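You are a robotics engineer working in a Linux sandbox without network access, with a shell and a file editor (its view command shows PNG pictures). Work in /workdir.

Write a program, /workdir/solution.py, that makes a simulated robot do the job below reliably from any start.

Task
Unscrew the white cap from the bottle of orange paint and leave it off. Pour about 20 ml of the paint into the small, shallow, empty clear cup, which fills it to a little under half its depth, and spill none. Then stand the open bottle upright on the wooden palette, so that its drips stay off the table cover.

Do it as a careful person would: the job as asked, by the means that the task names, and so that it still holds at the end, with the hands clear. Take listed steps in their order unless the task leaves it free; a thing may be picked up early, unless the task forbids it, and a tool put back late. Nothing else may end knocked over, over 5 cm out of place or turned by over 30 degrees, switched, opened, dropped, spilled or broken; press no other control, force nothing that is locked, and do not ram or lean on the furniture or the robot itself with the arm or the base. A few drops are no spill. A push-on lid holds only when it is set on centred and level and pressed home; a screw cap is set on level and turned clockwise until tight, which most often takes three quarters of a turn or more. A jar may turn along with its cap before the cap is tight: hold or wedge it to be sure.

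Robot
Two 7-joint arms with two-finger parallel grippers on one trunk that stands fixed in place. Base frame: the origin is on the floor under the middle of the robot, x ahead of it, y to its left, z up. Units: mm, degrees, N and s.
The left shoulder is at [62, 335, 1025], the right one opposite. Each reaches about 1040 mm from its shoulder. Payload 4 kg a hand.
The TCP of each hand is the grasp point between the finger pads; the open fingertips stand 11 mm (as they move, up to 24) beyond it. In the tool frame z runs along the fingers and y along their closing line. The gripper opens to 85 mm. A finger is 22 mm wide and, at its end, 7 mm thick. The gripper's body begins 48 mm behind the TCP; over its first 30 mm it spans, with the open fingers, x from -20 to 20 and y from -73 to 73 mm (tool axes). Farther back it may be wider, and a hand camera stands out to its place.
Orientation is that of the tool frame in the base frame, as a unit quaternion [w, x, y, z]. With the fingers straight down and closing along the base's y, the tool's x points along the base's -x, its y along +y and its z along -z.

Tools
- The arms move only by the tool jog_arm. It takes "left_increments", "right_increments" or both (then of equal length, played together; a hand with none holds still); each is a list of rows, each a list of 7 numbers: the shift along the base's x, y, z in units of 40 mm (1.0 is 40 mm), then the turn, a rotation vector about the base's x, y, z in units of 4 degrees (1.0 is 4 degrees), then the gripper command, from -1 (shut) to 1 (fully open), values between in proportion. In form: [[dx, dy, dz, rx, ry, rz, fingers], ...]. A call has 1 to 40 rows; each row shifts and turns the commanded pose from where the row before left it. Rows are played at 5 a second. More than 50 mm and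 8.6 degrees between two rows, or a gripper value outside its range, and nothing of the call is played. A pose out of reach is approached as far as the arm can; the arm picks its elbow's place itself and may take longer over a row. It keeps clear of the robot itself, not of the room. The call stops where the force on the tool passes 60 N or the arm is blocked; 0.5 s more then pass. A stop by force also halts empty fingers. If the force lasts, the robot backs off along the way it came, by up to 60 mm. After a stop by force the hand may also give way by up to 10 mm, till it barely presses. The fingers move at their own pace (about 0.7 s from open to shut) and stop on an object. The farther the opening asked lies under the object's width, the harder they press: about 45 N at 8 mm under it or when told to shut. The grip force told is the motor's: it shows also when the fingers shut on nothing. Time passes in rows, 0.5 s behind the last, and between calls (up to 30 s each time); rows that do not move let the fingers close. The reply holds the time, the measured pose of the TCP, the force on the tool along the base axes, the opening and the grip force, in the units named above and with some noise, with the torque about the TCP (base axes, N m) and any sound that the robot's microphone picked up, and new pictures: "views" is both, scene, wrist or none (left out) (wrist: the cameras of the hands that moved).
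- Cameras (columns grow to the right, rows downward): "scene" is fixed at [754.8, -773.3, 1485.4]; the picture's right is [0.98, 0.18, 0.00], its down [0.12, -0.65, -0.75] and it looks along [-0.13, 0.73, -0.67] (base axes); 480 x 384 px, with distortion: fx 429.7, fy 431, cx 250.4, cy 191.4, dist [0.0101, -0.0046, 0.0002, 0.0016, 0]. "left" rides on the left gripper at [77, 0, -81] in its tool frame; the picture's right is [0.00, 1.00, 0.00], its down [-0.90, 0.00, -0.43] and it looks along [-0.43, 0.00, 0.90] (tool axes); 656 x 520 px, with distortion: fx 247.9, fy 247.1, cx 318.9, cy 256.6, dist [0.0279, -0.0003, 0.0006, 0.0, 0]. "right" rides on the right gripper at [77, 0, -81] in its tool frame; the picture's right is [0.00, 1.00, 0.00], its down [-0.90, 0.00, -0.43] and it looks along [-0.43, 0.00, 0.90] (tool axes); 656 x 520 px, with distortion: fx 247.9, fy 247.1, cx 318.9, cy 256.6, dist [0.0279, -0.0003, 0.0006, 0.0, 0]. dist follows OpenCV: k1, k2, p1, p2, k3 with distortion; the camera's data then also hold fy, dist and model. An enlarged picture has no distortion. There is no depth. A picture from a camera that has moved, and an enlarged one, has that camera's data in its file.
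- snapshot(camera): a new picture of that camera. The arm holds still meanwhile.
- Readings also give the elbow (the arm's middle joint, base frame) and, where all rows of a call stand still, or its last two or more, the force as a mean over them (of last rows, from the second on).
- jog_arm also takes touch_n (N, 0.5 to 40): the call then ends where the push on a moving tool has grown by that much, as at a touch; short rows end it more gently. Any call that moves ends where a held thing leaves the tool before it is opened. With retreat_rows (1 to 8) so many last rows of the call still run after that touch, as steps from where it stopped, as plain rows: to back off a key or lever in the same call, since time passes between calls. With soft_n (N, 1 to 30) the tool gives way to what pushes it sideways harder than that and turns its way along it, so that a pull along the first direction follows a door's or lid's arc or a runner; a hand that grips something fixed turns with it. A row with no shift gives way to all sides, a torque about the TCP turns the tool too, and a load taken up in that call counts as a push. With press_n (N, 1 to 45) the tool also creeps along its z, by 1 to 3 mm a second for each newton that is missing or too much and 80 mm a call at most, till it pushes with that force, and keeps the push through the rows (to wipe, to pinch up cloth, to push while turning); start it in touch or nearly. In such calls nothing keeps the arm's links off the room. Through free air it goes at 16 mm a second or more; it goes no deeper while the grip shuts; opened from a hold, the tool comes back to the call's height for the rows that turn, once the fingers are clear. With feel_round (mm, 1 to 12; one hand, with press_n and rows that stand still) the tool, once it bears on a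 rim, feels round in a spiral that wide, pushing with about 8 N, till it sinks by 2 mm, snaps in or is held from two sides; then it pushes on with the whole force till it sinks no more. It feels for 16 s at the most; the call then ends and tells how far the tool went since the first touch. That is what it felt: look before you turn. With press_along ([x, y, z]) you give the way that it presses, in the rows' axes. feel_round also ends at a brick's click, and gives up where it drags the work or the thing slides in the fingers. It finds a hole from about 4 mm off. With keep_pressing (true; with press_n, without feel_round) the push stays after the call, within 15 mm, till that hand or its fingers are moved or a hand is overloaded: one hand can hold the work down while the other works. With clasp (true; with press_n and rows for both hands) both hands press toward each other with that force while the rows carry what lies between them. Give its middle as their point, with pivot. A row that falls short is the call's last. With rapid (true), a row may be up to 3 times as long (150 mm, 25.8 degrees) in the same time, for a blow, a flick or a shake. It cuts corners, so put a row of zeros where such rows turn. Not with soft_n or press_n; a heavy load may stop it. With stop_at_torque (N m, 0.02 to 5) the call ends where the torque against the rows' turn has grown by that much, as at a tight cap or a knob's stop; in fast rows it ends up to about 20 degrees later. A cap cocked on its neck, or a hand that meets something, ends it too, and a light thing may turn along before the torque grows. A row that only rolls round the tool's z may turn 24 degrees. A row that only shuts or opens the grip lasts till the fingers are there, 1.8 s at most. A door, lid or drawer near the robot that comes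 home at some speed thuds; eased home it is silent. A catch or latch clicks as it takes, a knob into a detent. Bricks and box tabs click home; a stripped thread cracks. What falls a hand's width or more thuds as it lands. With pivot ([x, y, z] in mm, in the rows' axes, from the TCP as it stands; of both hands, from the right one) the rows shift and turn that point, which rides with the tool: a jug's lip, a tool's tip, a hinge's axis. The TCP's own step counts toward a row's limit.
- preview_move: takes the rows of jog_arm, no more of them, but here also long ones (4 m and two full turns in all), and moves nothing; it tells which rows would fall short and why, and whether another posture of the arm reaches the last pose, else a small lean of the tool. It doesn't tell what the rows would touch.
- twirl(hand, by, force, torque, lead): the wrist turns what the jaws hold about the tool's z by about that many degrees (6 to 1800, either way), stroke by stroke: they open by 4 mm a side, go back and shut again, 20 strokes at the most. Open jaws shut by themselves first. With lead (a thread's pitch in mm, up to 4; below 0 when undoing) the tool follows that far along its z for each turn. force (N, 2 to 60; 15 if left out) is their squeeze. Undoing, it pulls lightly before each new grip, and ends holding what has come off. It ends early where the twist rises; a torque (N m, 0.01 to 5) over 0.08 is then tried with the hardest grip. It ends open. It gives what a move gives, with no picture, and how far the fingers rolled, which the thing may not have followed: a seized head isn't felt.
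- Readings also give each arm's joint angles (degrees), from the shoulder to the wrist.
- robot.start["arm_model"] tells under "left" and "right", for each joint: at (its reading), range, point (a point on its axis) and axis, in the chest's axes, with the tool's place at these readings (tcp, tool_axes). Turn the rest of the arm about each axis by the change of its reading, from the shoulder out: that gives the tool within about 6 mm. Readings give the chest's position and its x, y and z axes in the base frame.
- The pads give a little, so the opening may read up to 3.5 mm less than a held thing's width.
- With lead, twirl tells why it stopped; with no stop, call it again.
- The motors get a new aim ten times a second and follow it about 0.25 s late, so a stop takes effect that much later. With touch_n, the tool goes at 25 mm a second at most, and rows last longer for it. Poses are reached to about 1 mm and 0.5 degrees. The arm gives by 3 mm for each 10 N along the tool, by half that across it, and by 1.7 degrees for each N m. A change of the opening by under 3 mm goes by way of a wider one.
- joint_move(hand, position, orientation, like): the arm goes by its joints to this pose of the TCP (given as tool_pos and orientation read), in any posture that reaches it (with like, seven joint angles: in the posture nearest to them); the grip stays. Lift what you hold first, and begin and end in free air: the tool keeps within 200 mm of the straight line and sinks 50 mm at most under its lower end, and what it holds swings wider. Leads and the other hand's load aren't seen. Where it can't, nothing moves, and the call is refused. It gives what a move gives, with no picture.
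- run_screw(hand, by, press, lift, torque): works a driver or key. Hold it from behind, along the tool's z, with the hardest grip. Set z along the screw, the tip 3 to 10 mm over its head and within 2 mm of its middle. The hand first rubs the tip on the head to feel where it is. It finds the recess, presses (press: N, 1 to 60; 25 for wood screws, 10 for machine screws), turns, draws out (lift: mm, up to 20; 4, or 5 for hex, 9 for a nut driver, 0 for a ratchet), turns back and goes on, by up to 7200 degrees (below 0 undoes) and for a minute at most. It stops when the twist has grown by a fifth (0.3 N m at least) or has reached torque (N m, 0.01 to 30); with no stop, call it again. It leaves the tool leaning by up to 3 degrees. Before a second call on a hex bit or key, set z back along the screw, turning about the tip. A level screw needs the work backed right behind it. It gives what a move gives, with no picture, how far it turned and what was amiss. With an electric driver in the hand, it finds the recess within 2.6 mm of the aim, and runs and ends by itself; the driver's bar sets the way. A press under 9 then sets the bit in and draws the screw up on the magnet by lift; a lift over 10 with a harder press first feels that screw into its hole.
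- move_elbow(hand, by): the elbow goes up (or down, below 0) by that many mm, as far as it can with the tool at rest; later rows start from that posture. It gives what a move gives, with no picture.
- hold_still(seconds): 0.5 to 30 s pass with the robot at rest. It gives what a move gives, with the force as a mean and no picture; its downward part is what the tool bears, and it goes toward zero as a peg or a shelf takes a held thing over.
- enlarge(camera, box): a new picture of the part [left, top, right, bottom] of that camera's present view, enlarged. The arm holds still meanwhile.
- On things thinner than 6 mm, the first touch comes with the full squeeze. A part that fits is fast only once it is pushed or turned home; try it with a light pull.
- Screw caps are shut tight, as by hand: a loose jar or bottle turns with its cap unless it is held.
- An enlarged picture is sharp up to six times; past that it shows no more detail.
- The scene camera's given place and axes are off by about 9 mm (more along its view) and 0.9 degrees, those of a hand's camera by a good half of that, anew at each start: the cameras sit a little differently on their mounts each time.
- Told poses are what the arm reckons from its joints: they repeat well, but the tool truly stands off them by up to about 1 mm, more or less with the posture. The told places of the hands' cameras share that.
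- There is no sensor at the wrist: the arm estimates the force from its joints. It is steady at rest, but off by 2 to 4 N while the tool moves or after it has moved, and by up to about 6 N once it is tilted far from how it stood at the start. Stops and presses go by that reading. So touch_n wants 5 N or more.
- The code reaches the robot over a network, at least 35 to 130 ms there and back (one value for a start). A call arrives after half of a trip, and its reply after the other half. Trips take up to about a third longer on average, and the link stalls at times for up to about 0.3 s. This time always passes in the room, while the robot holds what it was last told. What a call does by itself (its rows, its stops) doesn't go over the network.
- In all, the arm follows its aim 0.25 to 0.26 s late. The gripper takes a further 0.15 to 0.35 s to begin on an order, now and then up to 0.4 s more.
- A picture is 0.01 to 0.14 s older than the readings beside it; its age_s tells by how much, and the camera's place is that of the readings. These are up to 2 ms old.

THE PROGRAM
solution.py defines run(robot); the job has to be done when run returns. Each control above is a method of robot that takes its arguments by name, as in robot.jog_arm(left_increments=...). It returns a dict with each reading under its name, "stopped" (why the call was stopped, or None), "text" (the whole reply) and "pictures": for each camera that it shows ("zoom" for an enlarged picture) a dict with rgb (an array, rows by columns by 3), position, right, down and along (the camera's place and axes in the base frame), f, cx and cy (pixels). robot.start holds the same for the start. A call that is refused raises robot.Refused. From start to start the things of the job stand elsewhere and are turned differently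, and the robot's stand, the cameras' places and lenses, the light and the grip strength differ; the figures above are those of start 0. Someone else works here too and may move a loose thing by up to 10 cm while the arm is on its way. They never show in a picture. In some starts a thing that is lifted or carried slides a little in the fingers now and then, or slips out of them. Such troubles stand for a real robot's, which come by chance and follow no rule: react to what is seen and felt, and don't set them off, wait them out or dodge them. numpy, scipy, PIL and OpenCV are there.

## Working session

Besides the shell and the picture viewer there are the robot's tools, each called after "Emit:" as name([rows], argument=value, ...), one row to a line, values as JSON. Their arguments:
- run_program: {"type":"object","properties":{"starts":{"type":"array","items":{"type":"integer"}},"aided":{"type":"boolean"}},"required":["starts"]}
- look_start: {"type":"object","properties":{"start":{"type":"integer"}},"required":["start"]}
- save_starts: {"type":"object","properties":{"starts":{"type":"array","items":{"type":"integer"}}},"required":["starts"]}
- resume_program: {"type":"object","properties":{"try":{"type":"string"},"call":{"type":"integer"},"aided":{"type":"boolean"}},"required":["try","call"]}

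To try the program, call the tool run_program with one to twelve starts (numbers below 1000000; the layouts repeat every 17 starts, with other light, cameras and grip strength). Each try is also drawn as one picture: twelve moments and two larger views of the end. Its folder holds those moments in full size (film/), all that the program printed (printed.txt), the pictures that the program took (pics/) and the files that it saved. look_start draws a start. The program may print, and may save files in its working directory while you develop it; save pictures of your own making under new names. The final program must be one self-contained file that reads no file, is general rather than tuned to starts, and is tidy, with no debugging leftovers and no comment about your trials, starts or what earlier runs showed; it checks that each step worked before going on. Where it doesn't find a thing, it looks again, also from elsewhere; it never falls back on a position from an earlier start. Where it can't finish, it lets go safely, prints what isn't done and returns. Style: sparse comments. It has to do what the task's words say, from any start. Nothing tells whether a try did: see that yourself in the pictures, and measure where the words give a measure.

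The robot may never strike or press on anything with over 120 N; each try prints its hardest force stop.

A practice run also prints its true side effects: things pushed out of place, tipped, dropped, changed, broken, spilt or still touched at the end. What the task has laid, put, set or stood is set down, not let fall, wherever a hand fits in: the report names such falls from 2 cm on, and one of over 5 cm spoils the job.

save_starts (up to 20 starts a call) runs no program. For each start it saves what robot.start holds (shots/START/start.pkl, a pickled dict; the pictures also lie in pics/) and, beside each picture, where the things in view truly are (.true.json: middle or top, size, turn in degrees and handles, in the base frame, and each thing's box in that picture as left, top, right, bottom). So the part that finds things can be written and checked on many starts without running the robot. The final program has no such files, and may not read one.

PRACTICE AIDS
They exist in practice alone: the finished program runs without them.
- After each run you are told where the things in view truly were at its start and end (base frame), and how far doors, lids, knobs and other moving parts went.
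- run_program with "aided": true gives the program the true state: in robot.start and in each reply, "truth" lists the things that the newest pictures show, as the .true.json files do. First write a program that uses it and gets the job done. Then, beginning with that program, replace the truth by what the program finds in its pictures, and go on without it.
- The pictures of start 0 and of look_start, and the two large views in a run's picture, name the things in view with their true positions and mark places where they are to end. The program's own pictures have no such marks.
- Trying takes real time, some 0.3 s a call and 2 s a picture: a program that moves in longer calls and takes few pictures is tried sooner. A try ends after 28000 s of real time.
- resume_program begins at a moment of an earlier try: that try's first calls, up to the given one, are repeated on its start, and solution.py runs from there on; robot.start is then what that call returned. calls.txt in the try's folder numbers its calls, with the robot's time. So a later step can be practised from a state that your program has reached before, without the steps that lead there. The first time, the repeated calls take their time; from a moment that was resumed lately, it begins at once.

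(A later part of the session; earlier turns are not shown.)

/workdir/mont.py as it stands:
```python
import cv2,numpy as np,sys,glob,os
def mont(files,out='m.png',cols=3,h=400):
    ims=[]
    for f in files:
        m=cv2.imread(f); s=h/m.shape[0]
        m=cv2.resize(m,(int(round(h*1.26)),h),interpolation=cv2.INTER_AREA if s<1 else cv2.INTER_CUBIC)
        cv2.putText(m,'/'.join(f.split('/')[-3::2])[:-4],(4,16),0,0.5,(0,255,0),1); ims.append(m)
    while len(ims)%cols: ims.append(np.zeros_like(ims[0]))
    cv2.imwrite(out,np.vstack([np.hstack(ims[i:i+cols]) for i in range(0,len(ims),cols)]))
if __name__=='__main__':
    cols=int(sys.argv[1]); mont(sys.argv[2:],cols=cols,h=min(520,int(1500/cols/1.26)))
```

View /workdir/start0/pics/000_scene.png

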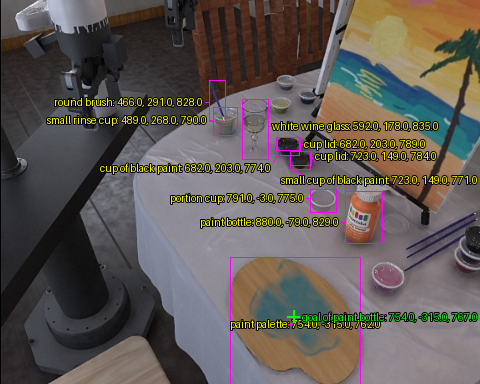

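```bash
cd /workdir && cat runs/007_start19/solution.py; tail -40 runs/007_start19/printed.txt; tail -22 runs/007_start19/calls.txt; ls runs/007_start19/pics | tail -50; for i in 0 1 2 3 4 5 6 7 8 9 10 11 12 13 14 15 16; do python3 - <<EOF
import json,glob
f=glob.glob('shots/$i/pics/*scene*.true.json')+glob.glob('shots/$i/*scene*.true.json')
d=json.load(open(f[0]))
d=d if isinstance(d,list) else d.get('things',d)
print($i,[ {k:v for k,v in t.items() if k not in('box',)} for t in d if 'bottle' in t['name'] or 'portion' in t['name']])
EOF
done
```

```text
import sys; sys.path.insert(0, '/workdir')
from lib import *

def run(robot):
    b = Bot(robot)
    b.g['right'] = -1; b.g['left'] = 1
    print(brief(robot.move_elbow(hand='right', by=300)))
    b.r = robot.hold_still(seconds=0.5)
    print(b.r['right_elbow'])
    C = np.array([565, 138, 760.])
    R0 = frame(45, 10)
    d = np.array([np.cos(np.radians(135)), np.sin(np.radians(135)), 0])
    ax = np.cross([0, 0, 1], d)
    def at(th):
        Q = Rot.from_rotvec(ax*np.radians(th)).as_matrix()
        t = np.radians(th)
        lip = C - 5*d + [0, 0, max(138*np.cos(t) + 11.5*np.sin(t) + 10, 75)]
        if th < 40: lip = lip - d*(40-th)*1.2
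        return lip - Q @ (np.array([0, 0, 70.]) + 20*d), Q @ R0
    b.go('right', [600, -40, 843], R0)
    b.go('right', *at(0), step=20)
    b.go('right', *at(20), step=20, turn=4)
    b.go('right', *at(35), step=20, turn=4)
    pic = robot.snapshot(camera='left')['pictures']['left']
    u, v = proj(pic, C + [0, 0, 50])
    box = [int(u-63), int(v-50), int(u+63), int(v+50)]
    for th in range(40, 90, 2):
        b.go('right', *at(th), step=20, turn=1, views='wrist' if th % 4 == 0 else 'none')
        z = robot.enlarge(camera='left', box=box)
        im = z['pictures']['zoom']['rgb'].astype(int)
        m = (im[..., 0] - im[..., 2] > 60)
        cu, cv = proj(z['pictures']['zoom'], C + [0, 0, 3])
        n = m[int(cv)-40:int(cv)+40, int(cu)-40:int(cu)+40].sum()
        print(th, n, [t for t in z['truth'] if 'portion' in t['name']])
        if n > 300: break
    for i in range(6):
        robot.hold_still(seconds=1)
        robot.enlarge(camera='left', box=box)
    robot.snapshot(camera='right')
go t=67.4 right [612.8, 90.3, 839.8] F=[-2.1, 2.1, -2.0] op=61.6 gf=44.5 [] None
44 0 []
go t=68.5 right [614.0, 89.3, 840.4] F=[-0.6, 2.4, -2.3] op=61.6 gf=44.3 [] None
46 0 []
go t=69.9 right [614.9, 87.9, 838.7] F=[-1.8, 0.7, -1.8] op=61.6 gf=44.8 [] None
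48 0 []
go t=71.1 right [615.6, 87.8, 837.6] F=[-1.9, 1.1, -4.0] op=61.6 gf=44.4 [] None
50 0 []
go t=72.4 right [615.9, 86.6, 837.0] F=[-1.2, 1.6, -2.5] op=61.6 gf=43.8 [] None
52 0 []
go t=73.5 right [617.7, 86.4, 835.0] F=[-3.0, 2.6, -3.2] op=61.6 gf=43.6 [] None
54 0 []
go t=74.7 right [616.5, 85.8, 834.4] F=[-2.9, 1.2, -2.3] op=61.6 gf=44.2 [] None
56 0 []
go t=75.9 right [618.4, 84.9, 832.4] F=[-3.8, 1.9, -1.9] op=61.6 gf=44.0 [] None
58 0 []
go t=77.2 right [617.7, 84.0, 830.8] F=[-2.3, 1.1, -2.7] op=61.6 gf=44.0 [] None
60 0 []
go t=78.5 right [619.9, 83.8, 830.1] F=[-1.8, 3.5, -3.5] op=61.6 gf=43.4 [] None
62 0 []
go t=79.7 right [619.0, 84.1, 828.5] F=[-3.0, 1.9, -2.0] op=61.6 gf=43.9 [] None
64 0 []
go t=80.8 right [619.3, 84.0, 826.3] F=[-4.1, 1.0, -3.0] op=61.6 gf=44.3 [] None
66 0 []
go t=82.0 right [619.8, 82.9, 826.9] F=[-2.0, 0.1, -3.9] op=61.6 gf=44.0 [] None
68 0 []
go t=83.3 right [619.4, 83.6, 829.1] F=[-2.6, 1.3, -3.4] op=61.6 gf=44.6 [] None
70 0 []
go t=84.3 right [620.6, 82.7, 833.8] F=[-2.9, 1.1, -4.1] op=61.6 gf=44.4 [] None
72 0 []
go t=85.4 right [620.4, 83.4, 833.8] F=[-3.1, 0.4, -3.3] op=61.6 gf=44.7 [] None
74 0 []
go t=86.4 right [619.7, 82.5, 838.7] F=[-1.4, 1.3, -4.3] op=61.6 gf=43.7 [] None
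76 0 []
go t=87.7 right [619.7, 83.1, 839.1] F=[-2.5, 1.5, -2.3] op=61.6 gf=44.0 [] None
78 0 []
go t=88.7 right [619.7, 83.2, 842.1] F=[-2.5, 1.5, -3.0] op=61.6 gf=44.2 [] None
80 97 []
go t=90.0 right [619.1, 84.0, 846.1] F=[-3.7, 1.8, -2.6] op=61.6 gf=44.4 [] None
82 4272 []
80 85.4 s enlarge
81 86.4 s jog_arm
82 86.5 s enlarge
83 87.7 s jog_arm
84 87.7 s enlarge
85 88.7 s jog_arm
86 88.8 s enlarge
87 90.0 s jog_arm
88 90.0 s enlarge
89 91.6 s hold_still
90 91.7 s enlarge
91 93.2 s hold_still
92 93.3 s enlarge
93 94.9 s hold_still
94 94.9 s enlarge
95 96.5 s hold_still
96 96.6 s enlarge
97 98.1 s hold_still
98 98.2 s enlarge
99 99.8 s hold_still
100 99.8 s enlarge
101 99.9 s snapshot
078_right.json
078_right.png
079_zoom.json
079_zoom.png
082_zoom.json
082_zoom.png
083_right.json
083_right.png
084_zoom.json
084_zoom.png
086_zoom.json
086_zoom.png
087_right.json
087_right.png
088_zoom.json
088_zoom.png
090_zoom.json
090_zoom.png
091_right.json
091_right.png
093_zoom.json
093_zoom.png
095_zoom.json
095_zoom.png
096_right.json
096_right.png
097_zoom.json
097_zoom.png
099_zoom.json
099_zoom.png
100_right.json
100_right.png
101_zoom.json
101_zoom.png
104_zoom.json
104_zoom.png
106_zoom.json
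106_zoom.png
108_zoom.json
108_zoom.png
110_zoom.json
110_zoom.png
113_zoom.json
113_zoom.png
115_zoom.json
115_zoom.png
117_zoom.json
117_zoom.png
118_right.json
118_right.png
0 [{'name': 'paint bottle', 'centre': [880.0, -79.0, 829.0], 'size': [63.0, 63.0, 138.0], 'yaw': -34.0, 'tilt': 0, 'foot_top_z': [760.0, 898.0]}, {'name': 'portion cup', 'centre': [791.0, -3.0, 775.0], 'size': [58.0, 55.0, 29.0], 'yaw': -156.0, 'tilt': 0, 'foot_top_z': [760.0, 789.0]}]
1 [{'name': 'paint bottle', 'centre': [826.0, 27.0, 829.0], 'size': [63.0, 63.0, 138.0], 'yaw': 163.0, 'tilt': 0, 'foot_top_z': [760.0, 898.0]}, {'name': 'portion cup', 'centre': [705.0, 95.0, 775.0], 'size': [58.0, 55.0, 29.0], 'yaw': -175.0, 'tilt': 0, 'foot_top_z': [760.0, 789.0]}, {'name': 'bottle cap', 'centre': [826.0, 27.0, 892.0], 'size': [49.0, 49.0, 18.0], 'yaw': 163.0, 'tilt': 0, 'foot_top_z': [883.0, 901.0]}]
2 [{'name': 'paint bottle', 'centre': [689.0, -62.0, 829.0], 'size': [63.0, 63.0, 138.0], 'yaw': 130.0, 'tilt': 0, 'foot_top_z': [760.0, 898.0]}, {'name': 'portion cup', 'centre': [565.0, 138.0, 775.0], 'size': [58.0, 55.0, 29.0], 'yaw': 127.0, 'tilt': 0, 'foot_top_z': [760.0, 789.0]}, {'name': 'bottle cap', 'centre': [689.0, -62.0, 892.0], 'size': [49.0, 49.0, 18.0], 'yaw': 130.0, 'tilt': 0, 'foot_top_z': [883.0, 901.0]}]
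3 [{'name': 'paint bottle', 'centre': [655.0, -54.0, 829.0], 'size': [63.0, 63.0, 138.0], 'yaw': 134.0, 'tilt': 0, 'foot_top_z': [760.0, 898.0]}, {'name': 'portion cup', 'centre': [567.0, 136.0, 775.0], 'size': [58.0, 55.0, 29.0], 'yaw': -127.0, 'tilt': 0, 'foot_top_z': [760.0, 789.0]}, {'name': 'bottle cap', 'centre': [655.0, -54.0, 892.0], 'size': [49.0, 49.0, 18.0], 'yaw': 134.0, 'tilt': 0, 'foot_top_z': [883.0, 901.0]}]
6 [{'name': 'paint bottle', 'centre': [654.0, -121.0, 829.0], 'size': [63.0, 63.0, 138.0], 'yaw': 118.0, 'tilt': 0, 'foot_top_z': [760.0, 898.0]}, {'name': 'portion cup', 'centre': [634.0, 79.0, 775.0], 'size': [58.0, 55.0, 29.0], 'yaw': 18.0, 'tilt': 0, 'foot_top_z': [760.0, 789.0]}, {'name': 'bottle cap', 'centre': [654.0, -121.0, 892.0], 'size': [49.0, 49.0, 18.0], 'yaw': 118.0, 'tilt': 0, 'foot_top_z': [883.0, 901.0]}]
7 [{'name': 'paint bottle', 'centre': [480.0, -342.0, 829.0], 'size': [63.0, 63.0, 138.0], 'yaw': 108.0, 'tilt': 0, 'foot_top_z': [760.0, 898.0]}, {'name': 'portion cup', 'centre': [666.0, -540.0, 775.0], 'size': [58.0, 55.0, 29.0], 'yaw': -30.0, 'tilt': 0, 'foot_top_z': [760.0, 789.0]}, {'name': 'bottle cap', 'centre': [480.0, -342.0, 892.0], 'size': [49.0, 49.0, 18.0], 'yaw': 108.0, 'tilt': 0, 'foot_top_z': [883.0, 901.0]}]
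8 [{'name': 'paint bottle', 'centre': [835.0, -47.0, 829.0], 'size': [63.0, 63.0, 138.0], 'yaw': -24.0, 'tilt': 0, 'foot_top_z': [760.0, 898.0]}, {'name': 'portion cup', 'centre': [698.0, 54.0, 775.0], 'size': [58.0, 55.0, 29.0], 'yaw': -45.0, 'tilt': 0, 'foot_top_z': [760.0, 789.0]}]
9 [{'name': 'paint bottle', 'centre': [933.0, -105.0, 829.0], 'size': [63.0, 63.0, 138.0], 'yaw': -75.0, 'tilt': 0, 'foot_top_z': [760.0, 898.0]}, {'name': 'portion cup', 'centre': [647.0, -1.0, 775.0], 'size': [58.0, 55.0, 29.0], 'yaw': 45.0, 'tilt': 0, 'foot_top_z': [760.0, 789.0]}]
10 [{'name': 'paint bottle', 'centre': [554.0, -512.0, 829.0], 'size': [63.0, 63.0, 138.0], 'yaw': -172.0, 'tilt': 0, 'foot_top_z': [760.0, 898.0]}, {'name': 'portion cup', 'centre': [510.0, -234.0, 775.0], 'size': [58.0, 55.0, 29.0], 'yaw': 68.0, 'tilt': 0, 'foot_top_z': [760.0, 789.0]}, {'name': 'bottle cap', 'centre': [554.0, -512.0, 892.0], 'size': [49.0, 49.0, 18.0], 'yaw': -172.0, 'tilt': 0, 'foot_top_z': [883.0, 901.0]}]
11 [{'name': 'paint bottle', 'centre': [648.0, -546.0, 829.0], 'size': [63.0, 63.0, 138.0], 'yaw': -84.0, 'tilt': 0, 'foot_top_z': [760.0, 898.0]}, {'name': 'portion cup', 'centre': [547.0, -419.0, 775.0], 'size': [58.0, 55.0, 29.0], 'yaw': -166.0, 'tilt': 0, 'foot_top_z': [760.0, 789.0]}, {'name': 'bottle cap', 'centre': [648.0, -546.0, 892.0], 'size': [49.0, 49.0, 18.0], 'yaw': -84.0, 'tilt': 0, 'foot_top_z': [883.0, 901.0]}]
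12 [{'name': 'paint bottle', 'centre': [682.0, -449.0, 829.0], 'size': [63.0, 63.0, 138.0], 'yaw': -6.0, 'tilt': 0, 'foot_top_z': [760.0, 898.0]}, {'name': 'portion cup', 'centre': [533.0, -378.0, 775.0], 'size': [58.0, 55.0, 29.0], 'yaw': 48.0, 'tilt': 0, 'foot_top_z': [760.0, 789.0]}, {'name': 'bottle cap', 'centre': [682.0, -449.0, 892.0], 'size': [49.0, 49.0, 18.0], 'yaw': -6.0, 'tilt': 0, 'foot_top_z': [883.0, 901.0]}]
13 [{'name': 'paint bottle', 'centre': [757.0, 2.0, 829.0], 'size': [63.0, 63.0, 138.0], 'yaw': -6.0, 'tilt': 0, 'foot_top_z': [760.0, 898.0]}, {'name': 'portion cup', 'centre': [602.0, 43.0, 775.0], 'size': [58.0, 55.0, 29.0], 'yaw': 158.0, 'tilt': 0, 'foot_top_z': [760.0, 789.0]}, {'name': 'bottle cap', 'centre': [757.0, 2.0, 892.0], 'size': [49.0, 49.0, 18.0], 'yaw': -6.0, 'tilt': 0, 'foot_top_z': [883.0, 901.0]}]
14 [{'name': 'paint bottle', 'centre': [800.0, -54.0, 829.0], 'size': [63.0, 63.0, 138.0], 'yaw': 20.0, 'tilt': 0, 'foot_top_z': [760.0, 898.0]}, {'name': 'portion cup', 'centre': [503.0, 40.0, 775.0], 'size': [58.0, 55.0, 29.0], 'yaw': 32.0, 'tilt': 0, 'foot_top_z': [760.0, 789.0]}]
15 [{'name': 'paint bottle', 'centre': [718.0, 112.0, 829.0], 'size': [63.0, 63.0, 138.0], 'yaw': 56.0, 'tilt': 0, 'foot_top_z': [760.0, 898.0]}, {'name': 'portion cup', 'centre': [849.0, 56.0, 775.0], 'size': [58.0, 55.0, 29.0], 'yaw': -139.0, 'tilt': 0, 'foot_top_z': [760.0, 789.0]}, {'name': 'bottle cap', 'centre': [718.0, 112.0, 892.0], 'size': [49.0, 49.0, 18.0], 'yaw': 56.0, 'tilt': 0, 'foot_top_z': [883.0, 901.0]}]
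16 [{'name': 'paint bottle', 'centre': [691.0, -71.0, 829.0], 'size': [63.0, 63.0, 138.0], 'yaw': -158.0, 'tilt': 0, 'foot_top_z': [760.0, 898.0]}, {'name': 'portion cup', 'centre': [610.0, 69.0, 775.0], 'size': [58.0, 55.0, 29.0], 'yaw': 84.0, 'tilt': 0, 'foot_top_z': [760.0, 789.0]}, {'name': 'bottle cap', 'centre': [691.0, -71.0, 892.0], 'size': [49.0, 49.0, 18.0], 'yaw': -158.0, 'tilt': 0, 'foot_top_z': [883.0, 901.0]}]Traceback (most recent call last):
  File "<stdin>", line 3, in <module>
IndexError: list index out of range
Traceback (most recent call last):
  File "<stdin>", line 3, in <module>
IndexError: list index out of range
```

```bash
cd /workdir && python3 mont.py 4 runs/007_start19/pics/{101,104,106,108,110,113,115,117}_zoom.png; cat runs/007_start19/pics/117_zoom.json; cat runs/004_start16/printed.txt | cut -c1-260 | head -60
```

```text
{"position": [374.9, 214.4, 1010.7], "right": [0.37, 0.929, 0.0098], "down": [0.7979, -0.3231, 0.509], "along": [0.476, -0.1805, -0.8607], "f": 1292.9, "cx": 342.9, "cy": -84.9, "age_s": 0.134}go t=5.5 right [623.0, -128.8, 973.5] F=[2.9, -1.9, 3.5] op=85.1 gf=0.1 [('tle', [691.0, -71.0, 829.0], -158.0, 0), ('cap', [691.0, -71.0, 892.0], -158.0, 0)] None
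go t=6.9 right [621.9, -127.4, 843.3] F=[4.2, 0.2, 5.0] op=85.1 gf=0.0 [('tle', [691.0, -71.0, 829.0], -158.0, 0), ('cap', [691.0, -71.0, 892.0], -158.0, 0)] None
go t=8.5 right [691.4, -70.2, 827.8] F=[1.0, -0.3, 4.8] op=85.1 gf=0.1 [('tle', [691.0, -71.0, 829.0], -158.0, 0), ('cap', [691.0, -71.0, 892.0], -158.0, 0)] None
go t=10.4 right [690.9, -70.6, 828.0] F=[1.6, 0.0, 4.3] op=60.4 gf=37.1 [('tle', [691.0, -71.0, 829.0], -158.0, 0), ('cap', [691.0, -71.0, 892.0], -158.0, 0)] None
go t=11.1 right [691.0, -70.9, 837.2] F=[3.5, -0.4, -0.7] op=60.4 gf=37.6 [('tle', [691.0, -72.0, 838.0], -158.0, 0), ('cap', [691.0, -72.0, 901.0], -158.0, 0)] None
go t=12.1 right [691.4, -71.1, 850.3] F=[4.8, 0.5, 4.3] op=60.4 gf=37.7 [('tle', [693.0, -71.0, 829.0], -155.0, 0), ('cap', [693.0, -71.0, 892.0], -155.0, 0)] None
go t=13.4 right [691.2, -70.5, 856.5] F=[4.4, -0.1, 0.0] op=60.4 gf=37.2 [('tle', [692.0, -71.0, 835.0], -154.0, 0), ('cap', [692.0, -71.0, 898.0], -154.0, 0)] None
go t=14.1 right [690.4, -71.0, 867.5] F=[3.2, -1.6, 0.7] op=60.4 gf=37.1 [('tle', [692.0, -71.0, 846.0], -154.0, 0), ('cap', [692.0, -71.0, 909.0], -154.0, 0)] None
go t=14.9 right [690.5, -71.0, 878.2] F=[4.2, -0.5, -0.5] op=60.4 gf=37.2 [('tle', [692.0, -71.0, 857.0], -154.0, 0), ('cap', [692.0, -71.0, 920.0], -154.0, 0)] None
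go t=15.7 right [669.0, -63.9, 877.9] F=[5.4, -1.4, 2.9] op=60.4 gf=37.3 [('tle', [670.0, -64.0, 857.0], -154.0, 0), ('cap', [670.0, -64.0, 920.0], -154.0, 0)] None
go t=16.6 right [645.4, -55.1, 878.6] F=[6.9, -0.3, 0.7] op=60.4 gf=37.0 [('tle', [647.0, -55.0, 857.0], -154.0, 0), ('cap', [647.0, -55.0, 920.0], -154.0, 0)] None
go t=18.4 right [623.3, -48.3, 886.8] F=[2.8, -2.4, 13.7] op=50.2 gf=37.3 [('tle', [631.0, -44.0, 829.0], -151.0, 0), ('cap', [631.0, -44.0, 892.0], -151.0, 0)] None
go t=19.7 right [604.1, -43.0, 887.1] F=[11.6, -3.1, 28.2] op=49.8 gf=36.2 [('tle', [612.0, -38.0, 829.0], -151.0, 0), ('cap', [611.0, -38.0, 892.0], -151.0, 0)] None
t=23.3 right [603.9, -43.0, 887.1] F=[11.1, -3.3, 28.0] op=49.8 gf=36.3 [('tle', [611.0, -38.0, 829.0], -151.0, 0), ('cap', [611.0, -38.0, 892.0], -151.0, 0)] None
t=26.8 right [603.6, -42.9, 887.1] F=[10.3, -3.6, 28.2] op=49.8 gf=36.3 [('tle', [611.0, -38.0, 829.0], -151.0, 0), ('cap', [611.0, -38.0, 892.0], -151.0, 0)] None
t=30.4 right [603.4, -42.8, 887.1] F=[9.9, -3.8, 28.4] op=49.8 gf=36.7 [('tle', [611.0, -38.0, 829.0], -151.0, 0), ('cap', [611.0, -38.0, 892.0], -151.0, 0)] None
go t=31.2 right [602.9, -42.6, 887.2] F=[12.4, -6.7, 42.1] op=49.8 gf=36.2 [('tle', [610.0, -38.0, 829.0], -151.0, 0), ('cap', [610.0, -38.0, 892.0], -151.0, 0)] None
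go t=32.5 right [591.1, -87.6, 888.1] F=[4.2, -0.9, 7.4] op=48.6 gf=32.6 [('tle', [598.0, -83.0, 829.0], -148.0, 0), ('cap', [598.0, -83.0, 892.0], -148.0, 0)] stopped in row 2 (right hand): the force on the tool passed its limit at 60 N (the readings are from
go t=33.5 right [599.9, -44.1, 888.5] F=[4.1, -8.4, 22.6] op=48.6 gf=32.3 [('tle', [607.0, -41.0, 830.0], -150.0, 1), ('cap', [607.0, -39.0, 893.0], -150.0, 1)] None
go t=34.5 right [597.1, -91.3, 888.0] F=[6.7, 8.7, 38.6] op=48.6 gf=32.6 [('tle', [604.0, -86.0, 829.0], -149.0, 0), ('cap', [604.0, -86.0, 892.0], -149.0, 0)] None
go t=35.4 right [605.9, -52.9, 889.3] F=[2.5, -14.8, 51.7] op=48.6 gf=32.8 [('tle', [612.0, -53.0, 831.0], -152.0, 5), ('cap', [614.0, -48.0, 894.0], -152.0, 5)] None
go t=36.7 right [597.5, -85.9, 887.9] F=[2.0, 0.6, 5.6] op=48.6 gf=32.5 [('tle', [604.0, -81.0, 829.0], -148.0, 0), ('cap', [604.0, -81.0, 892.0], -148.0, 0)] stopped in row 2 (right hand): the force on the tool passed its limit at 60 N (the readings are from 
go t=37.9 right [599.4, -40.2, 977.2] F=[4.4, -0.7, -0.1] op=48.6 gf=32.3 [('tle', [605.0, -37.0, 918.0], -150.0, 2), ('cap', [607.0, -35.0, 981.0], -150.0, 2)] None
go t=38.7 right [600.3, -40.2, 977.7] F=[3.4, -1.9, 0.3] op=48.6 gf=32.7 [('tle', [606.0, -37.0, 919.0], -150.0, 2), ('cap', [608.0, -35.0, 982.0], -150.0, 2)] None
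go t=39.6 right [599.6, -100.2, 978.2] F=[4.8, -0.9, 0.9] op=48.6 gf=32.6 [('tle', [605.0, -97.0, 919.0], -150.0, 2), ('cap', [607.0, -95.0, 982.0], -150.0, 2)] None
go t=40.8 right [600.2, -39.5, 978.0] F=[4.2, -2.3, 2.4] op=48.6 gf=32.5 [('tle', [606.0, -36.0, 919.0], -150.0, 2), ('cap', [607.0, -34.0, 982.0], -150.0, 2)] None
go t=41.8 right [600.1, -99.9, 978.3] F=[4.9, 0.7, 0.1] op=48.6 gf=33.0 [('tle', [606.0, -97.0, 919.0], -150.0, 2), ('cap', [607.0, -95.0, 982.0], -150.0, 2)] None
go t=42.7 right [600.1, -39.5, 977.5] F=[4.5, -2.1, 0.5] op=48.6 gf=32.7 [('tle', [606.0, -36.0, 919.0], -150.0, 2), ('cap', [607.0, -34.0, 982.0], -150.0, 2)] None
go t=43.7 right [599.4, -100.9, 977.9] F=[5.0, -1.3, 0.4] op=48.6 gf=32.7 [('tle', [605.0, -98.0, 919.0], -150.0, 3), ('cap', [607.0, -96.0, 982.0], -150.0, 3)] None
```

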